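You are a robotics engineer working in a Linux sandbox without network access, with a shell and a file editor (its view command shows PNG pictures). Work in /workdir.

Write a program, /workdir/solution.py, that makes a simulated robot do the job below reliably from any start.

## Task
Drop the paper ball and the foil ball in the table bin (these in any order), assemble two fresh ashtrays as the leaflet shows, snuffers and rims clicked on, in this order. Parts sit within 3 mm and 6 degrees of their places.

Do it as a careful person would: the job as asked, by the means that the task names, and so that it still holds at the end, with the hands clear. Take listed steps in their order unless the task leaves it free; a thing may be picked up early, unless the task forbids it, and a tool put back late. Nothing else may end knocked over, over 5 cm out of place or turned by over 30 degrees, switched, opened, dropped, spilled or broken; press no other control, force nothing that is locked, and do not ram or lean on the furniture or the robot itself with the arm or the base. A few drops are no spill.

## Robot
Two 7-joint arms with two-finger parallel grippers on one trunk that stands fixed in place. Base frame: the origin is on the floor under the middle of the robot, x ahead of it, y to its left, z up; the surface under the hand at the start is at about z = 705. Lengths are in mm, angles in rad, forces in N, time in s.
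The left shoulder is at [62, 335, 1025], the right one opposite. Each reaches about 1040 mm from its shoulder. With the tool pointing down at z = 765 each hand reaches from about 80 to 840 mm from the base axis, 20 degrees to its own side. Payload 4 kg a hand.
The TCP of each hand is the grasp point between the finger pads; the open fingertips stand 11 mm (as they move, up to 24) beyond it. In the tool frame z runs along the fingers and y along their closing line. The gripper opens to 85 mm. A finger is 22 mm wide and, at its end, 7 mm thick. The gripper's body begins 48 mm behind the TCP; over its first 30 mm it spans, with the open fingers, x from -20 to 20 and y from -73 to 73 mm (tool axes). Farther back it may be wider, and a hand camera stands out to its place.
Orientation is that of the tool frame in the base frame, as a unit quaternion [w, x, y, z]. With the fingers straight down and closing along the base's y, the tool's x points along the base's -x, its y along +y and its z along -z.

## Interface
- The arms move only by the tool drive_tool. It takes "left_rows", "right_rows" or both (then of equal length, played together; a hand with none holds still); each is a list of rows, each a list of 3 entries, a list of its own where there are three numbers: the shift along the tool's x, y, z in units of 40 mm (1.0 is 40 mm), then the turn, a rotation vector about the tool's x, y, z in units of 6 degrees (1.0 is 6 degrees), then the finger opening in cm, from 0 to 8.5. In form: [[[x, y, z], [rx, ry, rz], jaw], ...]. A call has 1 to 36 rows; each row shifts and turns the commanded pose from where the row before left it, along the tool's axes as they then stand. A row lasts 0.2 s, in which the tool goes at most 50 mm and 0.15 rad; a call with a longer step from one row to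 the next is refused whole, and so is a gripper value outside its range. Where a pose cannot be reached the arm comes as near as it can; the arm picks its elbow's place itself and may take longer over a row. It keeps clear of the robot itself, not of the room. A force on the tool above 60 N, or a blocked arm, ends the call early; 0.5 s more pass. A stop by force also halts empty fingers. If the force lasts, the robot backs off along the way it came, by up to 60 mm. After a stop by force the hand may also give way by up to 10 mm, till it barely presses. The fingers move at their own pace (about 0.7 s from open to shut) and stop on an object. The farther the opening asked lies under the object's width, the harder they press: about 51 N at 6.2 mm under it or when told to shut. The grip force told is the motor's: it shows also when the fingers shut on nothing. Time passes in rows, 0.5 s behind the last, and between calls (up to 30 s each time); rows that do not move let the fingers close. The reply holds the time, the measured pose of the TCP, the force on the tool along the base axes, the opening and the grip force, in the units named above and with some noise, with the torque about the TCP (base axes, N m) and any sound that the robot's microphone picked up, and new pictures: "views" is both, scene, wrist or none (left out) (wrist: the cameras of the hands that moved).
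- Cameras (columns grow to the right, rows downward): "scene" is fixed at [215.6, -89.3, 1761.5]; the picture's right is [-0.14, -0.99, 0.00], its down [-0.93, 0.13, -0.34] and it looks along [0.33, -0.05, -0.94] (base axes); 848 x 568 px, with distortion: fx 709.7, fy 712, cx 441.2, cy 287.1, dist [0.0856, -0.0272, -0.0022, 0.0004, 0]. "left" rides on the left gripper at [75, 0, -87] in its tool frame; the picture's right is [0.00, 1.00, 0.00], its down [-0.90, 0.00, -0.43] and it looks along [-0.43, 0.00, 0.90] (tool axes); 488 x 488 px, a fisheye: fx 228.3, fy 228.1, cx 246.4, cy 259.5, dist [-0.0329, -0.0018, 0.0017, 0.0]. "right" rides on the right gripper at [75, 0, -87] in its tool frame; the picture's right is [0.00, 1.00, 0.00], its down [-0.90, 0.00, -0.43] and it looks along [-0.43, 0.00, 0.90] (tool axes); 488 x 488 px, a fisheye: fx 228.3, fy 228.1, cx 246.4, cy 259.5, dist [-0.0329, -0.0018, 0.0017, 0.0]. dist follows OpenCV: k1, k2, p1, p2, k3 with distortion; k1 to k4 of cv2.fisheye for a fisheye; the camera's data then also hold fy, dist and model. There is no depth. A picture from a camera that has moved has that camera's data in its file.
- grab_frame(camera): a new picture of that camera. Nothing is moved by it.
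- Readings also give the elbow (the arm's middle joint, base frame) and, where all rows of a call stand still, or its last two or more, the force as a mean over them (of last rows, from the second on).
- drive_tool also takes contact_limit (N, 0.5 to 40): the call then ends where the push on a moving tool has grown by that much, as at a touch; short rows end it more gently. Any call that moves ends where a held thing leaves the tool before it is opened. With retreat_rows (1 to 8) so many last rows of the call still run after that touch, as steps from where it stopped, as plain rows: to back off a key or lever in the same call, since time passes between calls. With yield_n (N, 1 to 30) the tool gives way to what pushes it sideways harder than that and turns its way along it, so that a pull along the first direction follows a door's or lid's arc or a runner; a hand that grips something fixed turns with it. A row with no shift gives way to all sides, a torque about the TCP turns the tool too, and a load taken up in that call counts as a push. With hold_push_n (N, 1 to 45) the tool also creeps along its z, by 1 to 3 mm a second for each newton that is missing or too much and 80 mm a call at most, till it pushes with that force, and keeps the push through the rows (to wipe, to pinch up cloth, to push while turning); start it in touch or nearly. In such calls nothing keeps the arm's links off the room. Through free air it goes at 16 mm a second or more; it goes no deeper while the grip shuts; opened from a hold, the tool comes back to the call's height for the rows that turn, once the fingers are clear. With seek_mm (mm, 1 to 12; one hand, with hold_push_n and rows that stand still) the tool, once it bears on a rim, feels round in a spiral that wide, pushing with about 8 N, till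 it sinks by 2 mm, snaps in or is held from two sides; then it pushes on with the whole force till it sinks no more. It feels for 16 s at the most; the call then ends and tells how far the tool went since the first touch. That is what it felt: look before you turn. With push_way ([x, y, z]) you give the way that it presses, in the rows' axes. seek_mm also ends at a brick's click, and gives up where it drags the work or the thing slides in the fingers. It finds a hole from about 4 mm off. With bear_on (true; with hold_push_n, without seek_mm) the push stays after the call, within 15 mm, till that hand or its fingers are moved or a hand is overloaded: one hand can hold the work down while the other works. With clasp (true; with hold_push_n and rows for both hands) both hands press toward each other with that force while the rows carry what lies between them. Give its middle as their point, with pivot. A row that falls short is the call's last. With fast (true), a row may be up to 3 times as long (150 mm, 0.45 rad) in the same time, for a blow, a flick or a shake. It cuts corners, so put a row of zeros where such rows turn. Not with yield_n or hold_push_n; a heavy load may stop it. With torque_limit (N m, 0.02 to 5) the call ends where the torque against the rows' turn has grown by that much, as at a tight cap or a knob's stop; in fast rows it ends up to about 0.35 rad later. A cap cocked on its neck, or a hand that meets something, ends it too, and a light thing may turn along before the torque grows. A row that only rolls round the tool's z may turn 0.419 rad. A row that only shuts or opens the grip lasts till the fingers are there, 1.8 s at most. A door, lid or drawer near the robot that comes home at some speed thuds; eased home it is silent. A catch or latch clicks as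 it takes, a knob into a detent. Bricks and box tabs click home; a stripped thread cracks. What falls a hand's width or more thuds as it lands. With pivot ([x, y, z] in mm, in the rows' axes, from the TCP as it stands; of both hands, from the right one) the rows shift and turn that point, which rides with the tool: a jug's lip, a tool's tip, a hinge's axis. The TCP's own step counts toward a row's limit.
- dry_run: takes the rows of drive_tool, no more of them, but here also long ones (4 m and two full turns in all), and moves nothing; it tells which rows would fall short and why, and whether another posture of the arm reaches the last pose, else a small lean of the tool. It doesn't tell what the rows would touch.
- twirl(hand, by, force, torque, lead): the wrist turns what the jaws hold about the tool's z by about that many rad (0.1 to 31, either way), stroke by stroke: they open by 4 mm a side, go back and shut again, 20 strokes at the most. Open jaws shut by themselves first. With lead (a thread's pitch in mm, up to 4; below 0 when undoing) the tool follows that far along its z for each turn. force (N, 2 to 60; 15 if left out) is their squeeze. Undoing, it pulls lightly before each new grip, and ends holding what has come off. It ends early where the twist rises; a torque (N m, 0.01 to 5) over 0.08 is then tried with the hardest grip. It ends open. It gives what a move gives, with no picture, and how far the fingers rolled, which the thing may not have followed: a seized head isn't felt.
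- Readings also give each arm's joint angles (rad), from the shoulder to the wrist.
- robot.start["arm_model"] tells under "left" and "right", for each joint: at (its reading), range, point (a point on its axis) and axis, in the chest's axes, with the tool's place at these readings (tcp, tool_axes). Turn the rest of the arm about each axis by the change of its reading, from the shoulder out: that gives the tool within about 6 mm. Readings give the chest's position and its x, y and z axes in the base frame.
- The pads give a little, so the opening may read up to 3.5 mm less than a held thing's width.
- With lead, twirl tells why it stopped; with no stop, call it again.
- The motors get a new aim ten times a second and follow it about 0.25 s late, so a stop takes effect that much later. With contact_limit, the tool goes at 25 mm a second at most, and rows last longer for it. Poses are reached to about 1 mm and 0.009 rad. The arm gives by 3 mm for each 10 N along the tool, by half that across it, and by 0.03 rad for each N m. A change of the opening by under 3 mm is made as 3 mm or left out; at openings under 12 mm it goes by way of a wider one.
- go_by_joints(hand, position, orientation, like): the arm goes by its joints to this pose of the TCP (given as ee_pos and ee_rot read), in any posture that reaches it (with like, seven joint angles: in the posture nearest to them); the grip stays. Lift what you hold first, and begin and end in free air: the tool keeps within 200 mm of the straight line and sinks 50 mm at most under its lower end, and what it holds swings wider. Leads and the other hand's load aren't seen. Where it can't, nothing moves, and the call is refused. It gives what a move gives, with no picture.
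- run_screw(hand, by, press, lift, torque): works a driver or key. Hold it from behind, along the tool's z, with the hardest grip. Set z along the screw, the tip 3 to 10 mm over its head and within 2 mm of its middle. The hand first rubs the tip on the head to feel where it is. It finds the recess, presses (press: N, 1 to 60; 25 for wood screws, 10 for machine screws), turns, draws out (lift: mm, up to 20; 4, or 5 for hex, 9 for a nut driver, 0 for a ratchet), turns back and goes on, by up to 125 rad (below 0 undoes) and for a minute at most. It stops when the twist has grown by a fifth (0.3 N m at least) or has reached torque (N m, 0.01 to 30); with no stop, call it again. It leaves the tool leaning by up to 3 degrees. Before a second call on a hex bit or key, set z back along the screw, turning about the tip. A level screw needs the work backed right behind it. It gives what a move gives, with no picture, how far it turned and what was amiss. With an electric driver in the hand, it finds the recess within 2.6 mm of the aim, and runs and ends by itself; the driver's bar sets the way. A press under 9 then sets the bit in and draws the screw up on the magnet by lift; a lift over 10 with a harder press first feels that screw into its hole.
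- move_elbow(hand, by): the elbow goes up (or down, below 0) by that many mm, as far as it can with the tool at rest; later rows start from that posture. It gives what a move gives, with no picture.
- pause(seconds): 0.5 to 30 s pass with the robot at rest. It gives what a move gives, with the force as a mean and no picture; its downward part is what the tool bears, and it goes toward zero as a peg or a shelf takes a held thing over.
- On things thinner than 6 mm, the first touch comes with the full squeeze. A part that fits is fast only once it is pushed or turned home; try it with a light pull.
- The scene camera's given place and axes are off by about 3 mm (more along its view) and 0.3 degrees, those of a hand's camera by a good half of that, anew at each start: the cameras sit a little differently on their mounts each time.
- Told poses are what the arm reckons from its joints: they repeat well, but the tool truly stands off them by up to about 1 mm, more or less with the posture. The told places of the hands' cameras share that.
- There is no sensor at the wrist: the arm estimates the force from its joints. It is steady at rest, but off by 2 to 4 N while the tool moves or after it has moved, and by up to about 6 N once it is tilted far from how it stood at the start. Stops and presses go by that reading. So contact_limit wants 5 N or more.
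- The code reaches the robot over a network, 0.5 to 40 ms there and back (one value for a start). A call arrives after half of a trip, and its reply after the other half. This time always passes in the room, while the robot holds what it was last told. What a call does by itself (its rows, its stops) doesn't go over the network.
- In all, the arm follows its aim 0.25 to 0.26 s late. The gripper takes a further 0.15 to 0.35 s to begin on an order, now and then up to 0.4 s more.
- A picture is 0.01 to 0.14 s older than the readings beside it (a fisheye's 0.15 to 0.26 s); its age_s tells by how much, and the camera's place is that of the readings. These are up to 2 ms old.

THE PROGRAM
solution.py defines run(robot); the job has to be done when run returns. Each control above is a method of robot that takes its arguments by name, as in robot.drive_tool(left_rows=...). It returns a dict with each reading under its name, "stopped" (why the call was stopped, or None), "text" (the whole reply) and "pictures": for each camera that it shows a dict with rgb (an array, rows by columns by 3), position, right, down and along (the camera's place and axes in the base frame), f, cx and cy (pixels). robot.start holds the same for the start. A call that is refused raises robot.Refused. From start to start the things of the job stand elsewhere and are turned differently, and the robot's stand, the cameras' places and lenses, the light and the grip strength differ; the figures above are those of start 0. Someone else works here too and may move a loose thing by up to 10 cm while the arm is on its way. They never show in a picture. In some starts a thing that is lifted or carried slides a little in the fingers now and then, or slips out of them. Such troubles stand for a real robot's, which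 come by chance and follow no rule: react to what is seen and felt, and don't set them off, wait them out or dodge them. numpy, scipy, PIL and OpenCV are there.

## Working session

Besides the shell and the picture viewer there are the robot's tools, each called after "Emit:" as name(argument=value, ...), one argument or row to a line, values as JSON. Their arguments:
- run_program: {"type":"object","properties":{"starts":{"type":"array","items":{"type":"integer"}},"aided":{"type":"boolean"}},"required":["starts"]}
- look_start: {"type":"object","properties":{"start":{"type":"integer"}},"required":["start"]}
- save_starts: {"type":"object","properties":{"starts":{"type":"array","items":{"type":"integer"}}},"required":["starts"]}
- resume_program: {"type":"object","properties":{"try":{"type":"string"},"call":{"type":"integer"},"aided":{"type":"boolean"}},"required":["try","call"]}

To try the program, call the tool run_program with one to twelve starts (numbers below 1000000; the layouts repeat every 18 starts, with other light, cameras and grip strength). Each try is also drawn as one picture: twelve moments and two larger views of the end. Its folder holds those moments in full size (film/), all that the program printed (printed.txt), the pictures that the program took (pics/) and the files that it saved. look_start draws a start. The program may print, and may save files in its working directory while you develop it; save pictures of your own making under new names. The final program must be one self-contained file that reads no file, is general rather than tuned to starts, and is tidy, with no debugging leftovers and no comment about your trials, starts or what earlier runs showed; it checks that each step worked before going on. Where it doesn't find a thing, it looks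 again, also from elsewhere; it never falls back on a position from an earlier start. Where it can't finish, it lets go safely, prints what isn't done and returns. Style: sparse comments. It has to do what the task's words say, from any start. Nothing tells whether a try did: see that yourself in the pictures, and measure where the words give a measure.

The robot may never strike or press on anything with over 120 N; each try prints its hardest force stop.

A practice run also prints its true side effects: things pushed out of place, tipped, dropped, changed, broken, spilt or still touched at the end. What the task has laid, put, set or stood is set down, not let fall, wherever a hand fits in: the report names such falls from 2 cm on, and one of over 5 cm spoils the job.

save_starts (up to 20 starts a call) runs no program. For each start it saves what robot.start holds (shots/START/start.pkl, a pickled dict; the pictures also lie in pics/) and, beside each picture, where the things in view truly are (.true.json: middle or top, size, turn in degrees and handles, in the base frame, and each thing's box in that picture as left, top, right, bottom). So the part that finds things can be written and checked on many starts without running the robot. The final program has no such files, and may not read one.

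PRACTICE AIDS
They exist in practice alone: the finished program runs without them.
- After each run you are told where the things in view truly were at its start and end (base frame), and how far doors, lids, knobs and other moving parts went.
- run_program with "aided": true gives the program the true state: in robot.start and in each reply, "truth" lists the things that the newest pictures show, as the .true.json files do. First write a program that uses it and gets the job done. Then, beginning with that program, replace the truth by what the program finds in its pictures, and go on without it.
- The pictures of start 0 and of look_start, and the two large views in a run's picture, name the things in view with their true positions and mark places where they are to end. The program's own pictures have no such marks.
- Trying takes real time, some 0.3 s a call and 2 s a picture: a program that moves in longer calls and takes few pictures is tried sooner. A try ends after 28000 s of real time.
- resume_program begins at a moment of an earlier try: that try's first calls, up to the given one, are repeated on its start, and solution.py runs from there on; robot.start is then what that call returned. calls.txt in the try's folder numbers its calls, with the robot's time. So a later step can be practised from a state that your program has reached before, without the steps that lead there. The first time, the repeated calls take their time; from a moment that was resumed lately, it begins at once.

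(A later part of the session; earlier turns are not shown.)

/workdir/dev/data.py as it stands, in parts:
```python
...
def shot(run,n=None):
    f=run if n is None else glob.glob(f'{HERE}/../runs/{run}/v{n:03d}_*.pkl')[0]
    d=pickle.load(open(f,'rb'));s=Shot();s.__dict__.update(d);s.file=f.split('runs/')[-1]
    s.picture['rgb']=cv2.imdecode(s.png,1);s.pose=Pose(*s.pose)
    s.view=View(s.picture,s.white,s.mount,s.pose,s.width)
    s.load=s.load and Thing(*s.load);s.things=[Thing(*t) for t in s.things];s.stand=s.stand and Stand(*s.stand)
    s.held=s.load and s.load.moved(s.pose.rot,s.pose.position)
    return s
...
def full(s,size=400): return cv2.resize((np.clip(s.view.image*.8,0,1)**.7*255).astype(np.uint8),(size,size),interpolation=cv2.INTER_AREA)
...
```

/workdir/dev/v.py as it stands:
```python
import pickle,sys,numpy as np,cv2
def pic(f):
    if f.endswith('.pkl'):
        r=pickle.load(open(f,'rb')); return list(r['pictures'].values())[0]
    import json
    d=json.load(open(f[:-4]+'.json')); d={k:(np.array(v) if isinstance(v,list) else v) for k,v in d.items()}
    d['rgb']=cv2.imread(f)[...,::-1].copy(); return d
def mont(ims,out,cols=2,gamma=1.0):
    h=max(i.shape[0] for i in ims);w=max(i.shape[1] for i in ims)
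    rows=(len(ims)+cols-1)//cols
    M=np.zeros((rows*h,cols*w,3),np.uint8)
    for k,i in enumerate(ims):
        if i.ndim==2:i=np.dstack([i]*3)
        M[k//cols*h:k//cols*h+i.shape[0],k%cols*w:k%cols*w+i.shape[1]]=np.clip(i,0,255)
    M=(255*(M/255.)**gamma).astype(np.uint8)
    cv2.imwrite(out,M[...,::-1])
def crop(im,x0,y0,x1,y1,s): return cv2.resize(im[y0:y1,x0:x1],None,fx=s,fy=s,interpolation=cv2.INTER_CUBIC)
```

View /workdir/view/b.png

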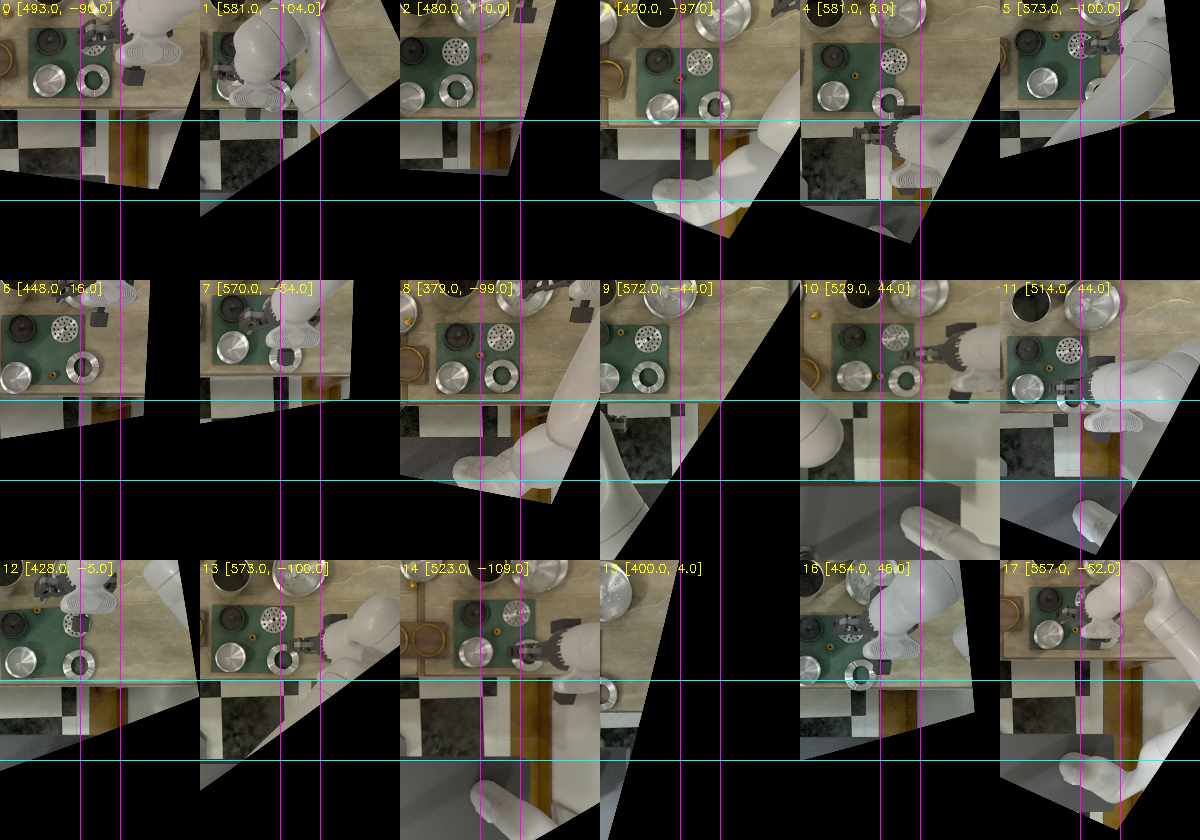

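```bash
cd /workdir/runs && grep -v EXTRA 008_start22/log.txt | awk '$1>128 && $1<235' | cut -c1-190 | head -64; grep -v EXTRA 008_start22/log.txt | grep "known tray"
```

```text
 128.5 c86  grip 26.4 26.4 0.0 F [-1.7 -0.9 -1. ]
 129.6 c87  grip 23.3 26.4 17.9 F [-1.7 -1.  -1.1]
 134.9 c91  look 24 locate right [ 732.9 -166.7  945.1] yaw 30 twist 0.31 [ 0.1  0.9 -0.3  1.   0.2  1.2  0.2]
 134.9 c91 located bin [ 732.7 -162.1  753.9] tilt 0.0 sc 1.00 ERR [ 0.7 -0.1 -1.1] true tilt 0 yaw -91.0
 137.7 c94  look 25 bin_ball right [ 794.9 -126.8  940. ] yaw 30 twist 0.27 [ 0.2  1.1 -0.3  0.6  0.2  1.4  0.2]
 139.9 c95  feel False [ 729.8 -163.   811.9] left [-0.4 -0.1 -0.9] F [-0.3  0.1 -1.6] foot 780.7
 141.4 c96  grip 42.0 42.0 0.0 F [ 0.  -0.4 -1. ]
 145.6 c100  look 26 bin_ball right [ 731.7 -163.4  929.6] yaw 30 twist 0.30 [ 0.1  0.9 -0.3  1.1  0.3  1.2  0.2]
 145.6 c100 in bin True
 145.6 c100 DONE right foil ball cpu 13 
 149.2 c103  look 27 locate right [746.7  39.5 890.2] yaw 30 twist 0.02 [ 0.4  1.1 -0.3  0.8  0.3  1.1 -0.1]
 151.7 c106  look 28 locate right [767.   50.3 889.6] yaw 30 twist 0.02 [ 0.4  1.2 -0.3  0.6  0.3  1.2 -0.1]
 151.7 c106 located paper ball [770.   50.3 719. ] tilt 0.0 sc 0.86 ERR [ 2.  -1.7 -1. ] true tilt 105 yaw -41.0
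 151.7 c106  choose pick_ball cost 11.9 [768.4  47.2 739. ] [ 12.  -22.1   0.   10. ]
 151.7 c106  choose pick_ball cost 19.4 [764.5  47.3 739.8] [  8.2 -15.1   0.  -20. ]
 156.7 c110  look 29 pick_ball right [803.4  37.5 902.4] yaw 10 twist -0.32 [ 0.4  1.2 -0.2  0.8  0.2  0.7 -0.4]
 158.5 c111  grip 46.0 46.4 0.1 F [-2.2  0.3  0. ]
 161.8 c112  feel False [769.   46.8 738.9] left [ 0.6 -0.4 -0.1] F [-0.2  0.  -0.7] None
 163.3 c113  grip 29.5 29.2 0.2 F [-1.3 -0.8 -2.5]
 164.4 c114  grip 26.4 26.4 0.3 F [-0.9 -0.7 -2. ]
 165.5 c115  grip 23.3 23.6 0.2 F [-1.   0.5 -1. ]
 166.6 c116  grip 20.2 20.4 0.2 F [-0.8  0.4 -1.3]
 167.7 c117  grip 17.1 17.6 0.5 F [-1.   0.6 -1.1]
 168.8 c118  grip 14.0 13.7 0.0 F [-0.2  0.2 -0.9]
 168.8 c118 MISHAP the paper ball was missed
 174.7 c123  look 30 locate right [769.6  48.6 888.8] yaw 20 twist -0.17 [ 0.5  1.2 -0.2  0.6  0.2  1.2 -0.2]
 177.2 c126  look 31 locate right [741.   22.6 890.5] yaw 20 twist -0.15 [ 0.4  1.2 -0.2  0.6  0.2  1.3 -0.2]
 177.2 c126 located paper ball [743.   24.6 719. ] tilt 0.0 sc 0.92 ERR [ 1.  -1.4 -2. ] true tilt 82 yaw 125.0
 177.2 c126  choose pick_ball cost 8.1 [741.1  23.8 737.2] [  8.  -15.2   0.   30. ]
 177.2 c126  choose pick_ball cost 18.0 [741.3  17.1 740.8] [  8.  -15.2   0.  -50. ]
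 180.6 c129  look 32 pick_ball right [780.6  46.9 897.3] yaw 30 twist 0.04 [ 0.4  1.2 -0.2  0.8  0.3  0.9 -0.1]
 182.3 c130  grip 46.0 46.0 0.1 F [-0.5 -0.9 -2. ]
 185.6 c131  feel False [740.9  24.  736.7] left [-0.2  0.2 -0.5] F [ 0.7  0.3 -0.4] None
 187.1 c132  grip 29.5 29.2 0.1 F [-0.1  0.  -0.6]
 188.2 c133  grip 26.4 26.4 1.2 F [ 0.3  0.  -0.8]
 189.3 c134  grip 23.3 24.4 3.7 F [ 0.6  0.2 -0.8]
 190.7 c135  grip 20.2 22.8 8.7 F [-0.1  0.  -1.3]
 196.0 c139  look 33 locate right [ 731.8 -163.2  946.3] yaw 30 twist 0.30 [ 0.1  0.9 -0.3  1.   0.2  1.2  0.2]
 198.7 c142  look 34 locate right [ 731.1 -224.2  955.1] yaw 20 twist 0.21 [ 0.   0.9 -0.2  1.1  0.2  1.2  0.1]
 202.1 c145  look 35 locate right [ 611.  -223.7  954.9] yaw 20 twist 0.17 [-0.   0.6 -0.3  1.6  0.2  0.9  0. ]
 205.5 c148  look 36 locate right [ 707.4 -336.2  944.4] yaw 10 twist 0.19 [-0.1  0.8 -0.2  1.3  0.2  1.1  0.1]
 208.0 c151  look 37 locate right [ 735.6 -330.5  945.3] yaw 10 twist 0.19 [-0.1  0.9 -0.2  1.1  0.2  1.1  0.1]
 210.5 c154  look 38 locate right [ 760.9 -320.9  945.4] yaw 10 twist 0.17 [-0.1  0.9 -0.2  1.   0.2  1.2  0.1]
 210.5 c154 located bin [ 763.5 -317.8  753.7] tilt 0.0 sc 0.67 ERR [ 0.5 -0.8 -1.3] true tilt 0 yaw -76.0
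 213.2 c157  look 39 bin_ball right [ 823.1 -305.   945.1] yaw 10 twist 0.15 [-0.1  1.  -0.2  0.8  0.2  1.1  0.1]
 213.2 c157 MISHAP the bin is not where it was seen
 217.6 c162  look 40 locate right [ 762.8 -319.5  945.5] yaw 10 twist 0.16 [-0.1  0.9 -0.2  1.   0.2  1.2  0.1]
 217.6 c162 located bin [ 763.4 -317.7  753.7] tilt 0.0 sc 0.65 ERR [ 0.4 -0.7 -1.3] true tilt 0 yaw -76.0
 221.1 c165  look 41 bin_ball right [ 822.4 -305.7  945.4] yaw 10 twist 0.15 [-0.1  1.  -0.2  0.9  0.2  1.1  0.1]
 221.1 c165 MISHAP the bin is not where it was seen
 225.4 c170  look 42 locate right [ 762.1 -318.8  945.3] yaw 10 twist 0.16 [-0.1  0.9 -0.2  1.   0.2  1.2  0.1]
 225.4 c170 located bin [ 763.5 -317.8  753.7] tilt 0.0 sc 0.65 ERR [ 0.5 -0.8 -1.3] true tilt 0 yaw -76.0
 228.3 c173  look 43 bin_ball right [ 824.  -305.7  944.9] yaw 10 twist 0.15 [-0.1  1.  -0.2  0.8  0.2  1.1  0.1]
 229.9 c174  feel True [ 764.2 -317.   837.6] left [ 0.1  0.2 29.8] F [-0.9 -0.6  0.3] foot 810.2
 229.9 c174 MISHAP the paper ball did not get into the bin
 234.1 c179  look 44 locate right [ 763.4 -320.1  945.6] yaw 10 twist 0.16 [-0.1  0.9 -0.2  1.   0.2  1.2  0.1]
 234.1 c179 located bin [ 763.7 -317.8  753.6] tilt 0.0 sc 0.65 ERR [ 0.7 -0.8 -1.4] true tilt 0 yaw -76.0
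  63.6 c34  known tray [744.7  16.1 717.3] tilt 0.1 sc 0.67
```

```bash
cd /workdir/dev && python3 - <<'P'
from data import *
ims=[]
for n in (27,28,29,31,32,33):
    s=shot('008_start22',n);ims.append(full(s,440))
    print(n,[ (t['name'][:7],t['centre'],t['tilt']) for t in s.truth if 'paper' in t['name'] or 'shallow' in t['name'] or 'bin' in t['name']],[(t.middle,round(t.score,2)) for t in s.things if t.kind=='tray'])
mont(ims,'../view/b.png',3)
P
```

```text
27 [('paper b', [768.0, 52.0, 720.0], 105), ('table b', [732.0, -162.0, 755.0], 0), ('shallow', [754.0, 7.0, 717.0], 0)] [(array([752.23,   5.56, 716.91]), np.float64(0.8))]Traceback (most recent call last):
  File "<stdin>", line 5, in <module>
KeyError: 'tilt'
```

View /workdir/view/b.png

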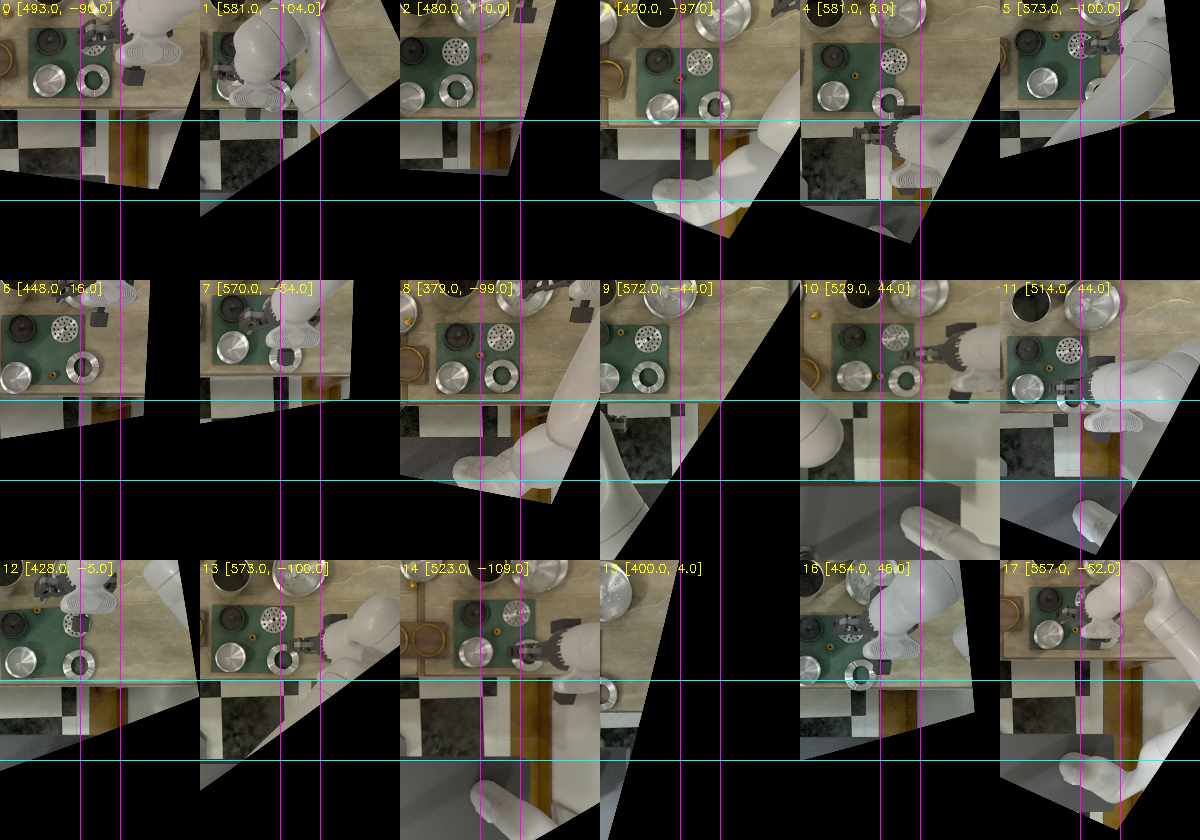

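```bash
cd /workdir/dev && python3 - <<'P'
from data import *
ims=[]
for n in (28,29,30,31,32,33):
    s=shot('008_start22',n);ims.append(full(s,440))
    print(n,[ (t['name'][:7],t['centre'],t.get('tilt')) for t in s.truth if t['name'] in('paper ball','shallow used ashtray','table bin')],[(t.middle,round(t.score,2)) for t in s.things if t.kind=='tray'])
mont(ims,'../view/b.png',3)
P
```

```text
28 [('paper b', [768.0, 52.0, 720.0], 105), ('table b', [732.0, -162.0, 755.0], 0), ('shallow', [754.0, 7.0, 717.0], 0)] [(array([752.23,   5.56, 716.91]), np.float64(0.8))]
29 [('paper b', [768.0, 52.0, 720.0], 105), ('table b', [732.0, -162.0, 755.0], 0), ('shallow', [754.0, 7.0, 717.0], 0)] [(array([752.23,   5.56, 716.91]), np.float64(0.8))]
30 [('paper b', [742.0, 26.0, 721.0], 82), ('table b', [732.0, -162.0, 755.0], 0), ('shallow', [767.0, -8.0, 717.0], 0)] [(array([752.23,   5.56, 716.91]), np.float64(0.8))]
31 [('paper b', [742.0, 26.0, 721.0], 82), ('table b', [732.0, -162.0, 755.0], 0), ('shallow', [767.0, -8.0, 717.0], 0)] [(array([767.97,  -8.39, 717.35]), np.float64(0.8))]
32 [('paper b', [742.0, 26.0, 721.0], 82), ('table b', [732.0, -162.0, 755.0], 0), ('shallow', [767.0, -8.0, 717.0], 0)] [(array([768.09,  -8.32, 717.49]), np.float64(0.83))]
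33 [('paper b', [667.0, -201.0, 843.0], 64), ('table b', [693.0, -343.0, 768.0], 21), ('shallow', [691.0, -241.0, 824.0], 22)] [(array([768.09,  -8.32, 717.49]), np.float64(0.83))]
```

View /workdir/view/b.png

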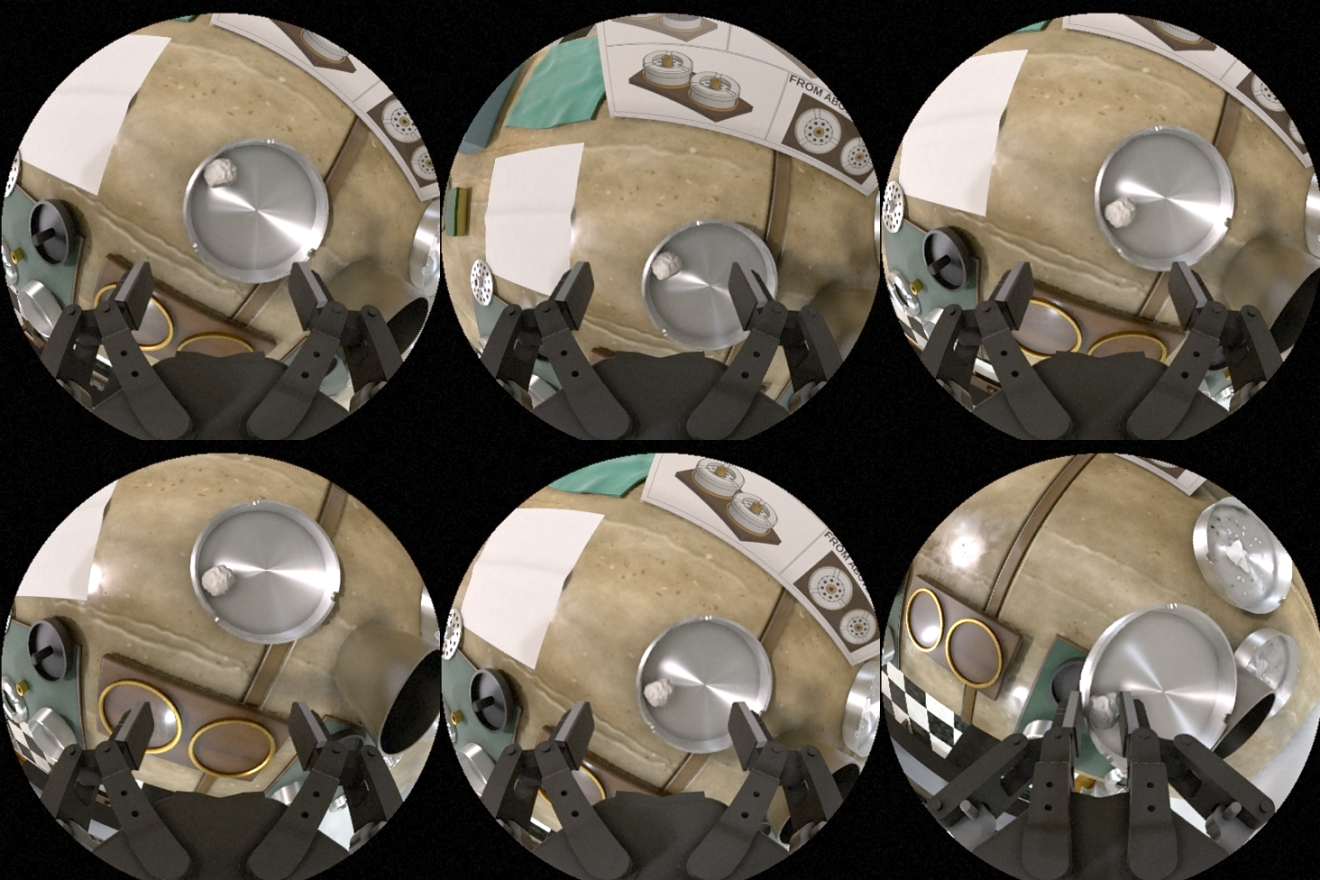

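```bash
cd /workdir/runs && for s in 007_start0 007_start19 008_start20 008_start21 008_start25 008_start33; do echo == $s; grep -v EXTRA $s/log.txt | grep -E " load " | sed -E 's/ +/ /g; s/\[ /[/g' | awk '{print}' | sed -E 's/(dish|liner|grate|snuffer|rim) \[[^]]*\]/\1/; s/ yaw -?[0-9.]+//g; s/ c[0-9]+ load//' | cut -c1-120; done | head -64
```

```text
== 007_start0
 147.9 [-1. -41.8 -42.3] [-0.7 -0. ] dish tilt 0.7 sc 0.89 ERR [-1. 0.9 -0.7] true tilt 0
 175.6 [-0.7 -41.8 -40.5] [-0.3 -0. ] dish tilt 0.7 sc 0.85 ERR [-1.5 0.4 0.5] true tilt 1
 203.8 [0.3 0.2 -44.1] [0. -0.] liner tilt 0.3 sc 0.80 ERR [0.9 0.2 -0.5] true tilt 0
 234.6 [-1.1 -0.1 -43.8] [-1.4 0. ] liner tilt 1.6 sc 0.65 ERR [-1. 0.3 -0.8] true tilt 0
 265.6 [-1. 0. -28.7] [0. 0.] grate tilt 0.4 sc 0.00 ERR [0.2 0.1 0.1] true tilt 0
 295.7 [-0. 0. -28.] [1.1 -0. ] grate tilt 0.8 sc 0.67 ERR [-0.8 -0.1 -0.6] true tilt 0
 360.3 [-4.4 -0. -31.5] [0.8 0. ] snuffer tilt 0.5 sc 0.58 ERR [-3.4 -4.8 -7.9] true tilt 1
== 007_start19
 153.3 [0.3 -41.8 -41.5] [0.1 -0. ] dish tilt 0.3 sc 0.88 ERR [-0.7 -0.7 0.5] true tilt 0
 180.9 [-1. -41.8 -41.5] [-0.2 -0. ] dish tilt 0.3 sc 0.88 ERR [-0.3 1. 0.5] true tilt 0
 210.7 [1.1 0.2 -43.3] [-0.1 -0. ] liner tilt 0.2 sc 0.86 ERR [0.1 -0.5 0.2] true tilt 0
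 247.3 [-0.4 0. -44.8] [-0.5 -0. ] liner tilt 0.5 sc 0.68 ERR [-0.4 0.5 -0.1] true tilt 0
 293.9 [0.6 0.1 -28. ] [-0.6 -0. ] grate tilt 0.9 sc 0.53 ERR [-0.4 -0.1 -0. ] true tilt 0
 326.4 [0.9 -0.1 -27.9] [-2.1 0. ] grate tilt 2.0 sc 0.64 ERR [-0.1 -0.3 -0.5] true tilt 0
 368.8 [-5.3 0. -32. ] [1.3 0. ] snuffer tilt 1.4 sc 0.42 ERR [-4.5 -3.3 -6.9] true tilt 0
== 008_start20
 166.5 [-1.2 -41.7 -41.5] [-0.3 0. ] dish tilt 0.4 sc 0.90 ERR [-1.1 -1.8 0.2] true tilt 0
 196.8 [-0.6 41.8 -41.5] [-0.5 0. ] dish tilt 0.6 sc 0.97 ERR [-0.2 -0.1 0.3] true tilt 0
 227.2 [-0.9 0.1 -44.8] [0.6 -0. ] liner tilt 0.5 sc 0.72 ERR [-1.1 -1.4 -1.5] true tilt 0
 258.9 [-0.3 -0.1 -43.7] [-0.1 0. ] liner tilt 0.2 sc 0.60 ERR [-0.5 0.4 -0.5] true tilt 1
 291.2 [0.1 0. -28.1] [0.6 0. ] grate tilt 0.8 sc 0.83 ERR [-0.6 -0.8 -0.2] true tilt 0
 322.5 [0.6 -0.1 -28.9] [-0.2 0. ] grate tilt 0.2 sc 0.86 ERR [0.2 0.3 0.3] true tilt 0
 404.8 [-0.6 0. -28.1] [0. 0.] snuffer tilt 0.1 sc 0.75 ERR [-0.2 -2.3 -0.2] true tilt 0
 479.6 [-0.5 -0. -27.8] [0.8 -0. ] snuffer tilt 0.9 sc 0.88 ERR [-0.1 0.4 0. ] true tilt 0
== 008_start21
 152.5 [-1.4 41.8 -41.1] [-0.1 -0. ] dish tilt 0.4 sc 0.92 ERR [-1.8 -0.9 0.8] true tilt 0
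 181.1 [-0.6 -41.8 -40.6] [-0. -0.] dish tilt 0.7 sc 0.76 ERR [-0.6 0.7 1.1] true tilt 1
 209.8 [-1.2 -0. -44.2] [0.4 0. ] liner tilt 0.3 sc 0.95 ERR [-1.6 -0.7 0.3] true tilt 1
 241.1 [-0.3 -0.1 -43. ] [0.9 0. ] liner tilt 1.0 sc 0.62 ERR [-0.6 0.7 -0.9] true tilt 1
 271.9 [-0.9 -0.1 -29.8] [0.7 0. ] grate tilt 0.9 sc 0.49 ERR [-2.1 0.2 -0.3] true tilt 0
 304.4 [-0.5 -0.1 -28. ] [-0.4 0. ] grate tilt 0.4 sc 0.92 ERR [-0.3 0.3 0.5] true tilt 0
 334.4 [-0.1 -0. -28.1] [-0.7 -0. ] snuffer tilt 0.6 sc 0.46 ERR [-1.5 -1.3 -0.1] true tilt 1
 375.6 [0.6 -0. -27.6] [0.7 -0. ] snuffer tilt 0.6 sc 0.79 ERR [-0.7 0.1 0.4] true tilt 0
 416.2 [-0.8 -36.9 -27.8] [-1.2 0. ] rim tilt 1.3 sc 0.51 ERR [-1.6 0.2 1.4] true tilt 0
 466.5 [-0.3 -36.9 -28.8] [-0.5 0. ] rim tilt 0.6 sc 0.52 ERR [-0.5 -0.1 1.4] true tilt 1
 489.6 [-0.9 36.9 -29.6] [0.5 0. ] rim tilt 0.7 sc 0.79 ERR [-1.2 -0.2 0.3] true tilt 0
== 008_start25
 145.0 [-0.4 -41.9 -39.7] [0.2 -0. ] dish tilt 0.4 sc 0.82 ERR [-0.3 -0.9 1. ] true tilt 0
 174.9 [-0.2 -41.8 -41.6] [-0.6 -0. ] dish tilt 0.6 sc 0.83 ERR [-0.1 0.1 0.7] true tilt 0
 204.0 [-1.1 -0.1 -44.5] [0. 0.] liner tilt 0.3 sc 0.39 ERR [-0.3 -0.2 -0.9] true tilt 1
 235.2 [-0. -0.1 -44.9] [-1.1 0. ] liner tilt 1.3 sc 0.65 ERR [-0.1 0.1 -0. ] true tilt 0
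 267.4 [0.1 -0.1 -28.1] [0. 0.] grate tilt 0.3 sc 0.78 ERR [0.2 -0.5 -0.1] true tilt 1
 298.1 [-0.1 -0.1 -29.1] [1.1 0. ] grate tilt 1.0 sc 0.64 ERR [-0. -0.2 -0.9] true tilt 1
 327.5 [-2.3 -0. -27.7] [-0.1 -0. ] snuffer tilt 0.3 sc 0.79 ERR [-0.1 -1.2 -0.1] true tilt 1
 400.1 [-0.2 -0. -27.5] [0. -0.] snuffer tilt 0.2 sc 0.58 ERR [1.2 -0.6 0. ] true tilt 0
 439.8 [0.1 -36.9 -27.6] [0.4 0. ] rim tilt 0.3 sc 0.56 ERR [-0.5 -0.4 1.1] true tilt 1
 482.9 [-0.5 36.8 -29.3] [0.1 -0. ] rim tilt 0.3 sc 0.70 ERR [0.9 -1.4 -0.6] true tilt 0
== 008_start33
 203.2 [-0.9 41.8 -41.4] [0. -0.] dish tilt 0.3 sc 0.88 ERR [-0.1 -0.6 0.4] true tilt 0
 234.1 [-0.3 -41.8 -41.3] [-0.3 -0. ] dish tilt 0.5 sc 0.91 ERR [-0.5 0. 1.4] true tilt 1
 263.6 [-2.5 -0.1 -44.5] [1.1 0. ] liner tilt 0.9 sc 0.72 ERR [-0.5 -0.3 -0.3] true tilt 0
 299.2 [0.1 -0.1 -43.2] [-1.3 0. ] liner tilt 1.4 sc 0.59 ERR [-0.5 0.6 -0.2] true tilt 0
 330.1 [-0. -0. -27.4] [0.8 0. ] grate tilt 0.8 sc 0.99 ERR [0.3 -0.3 0.8] true tilt 0
 360.8 [-1.1 -0.1 -27.9] [-0.4 0. ] grate tilt 0.4 sc 0.94 ERR [-0.3 0.4 0.2] true tilt 0
 392.9 [-0.7 -0. -27. ] [0.1 -0. ] snuffer tilt 0.3 sc 0.88 ERR [-0.8 -0.7 -0.3] true tilt 0
```

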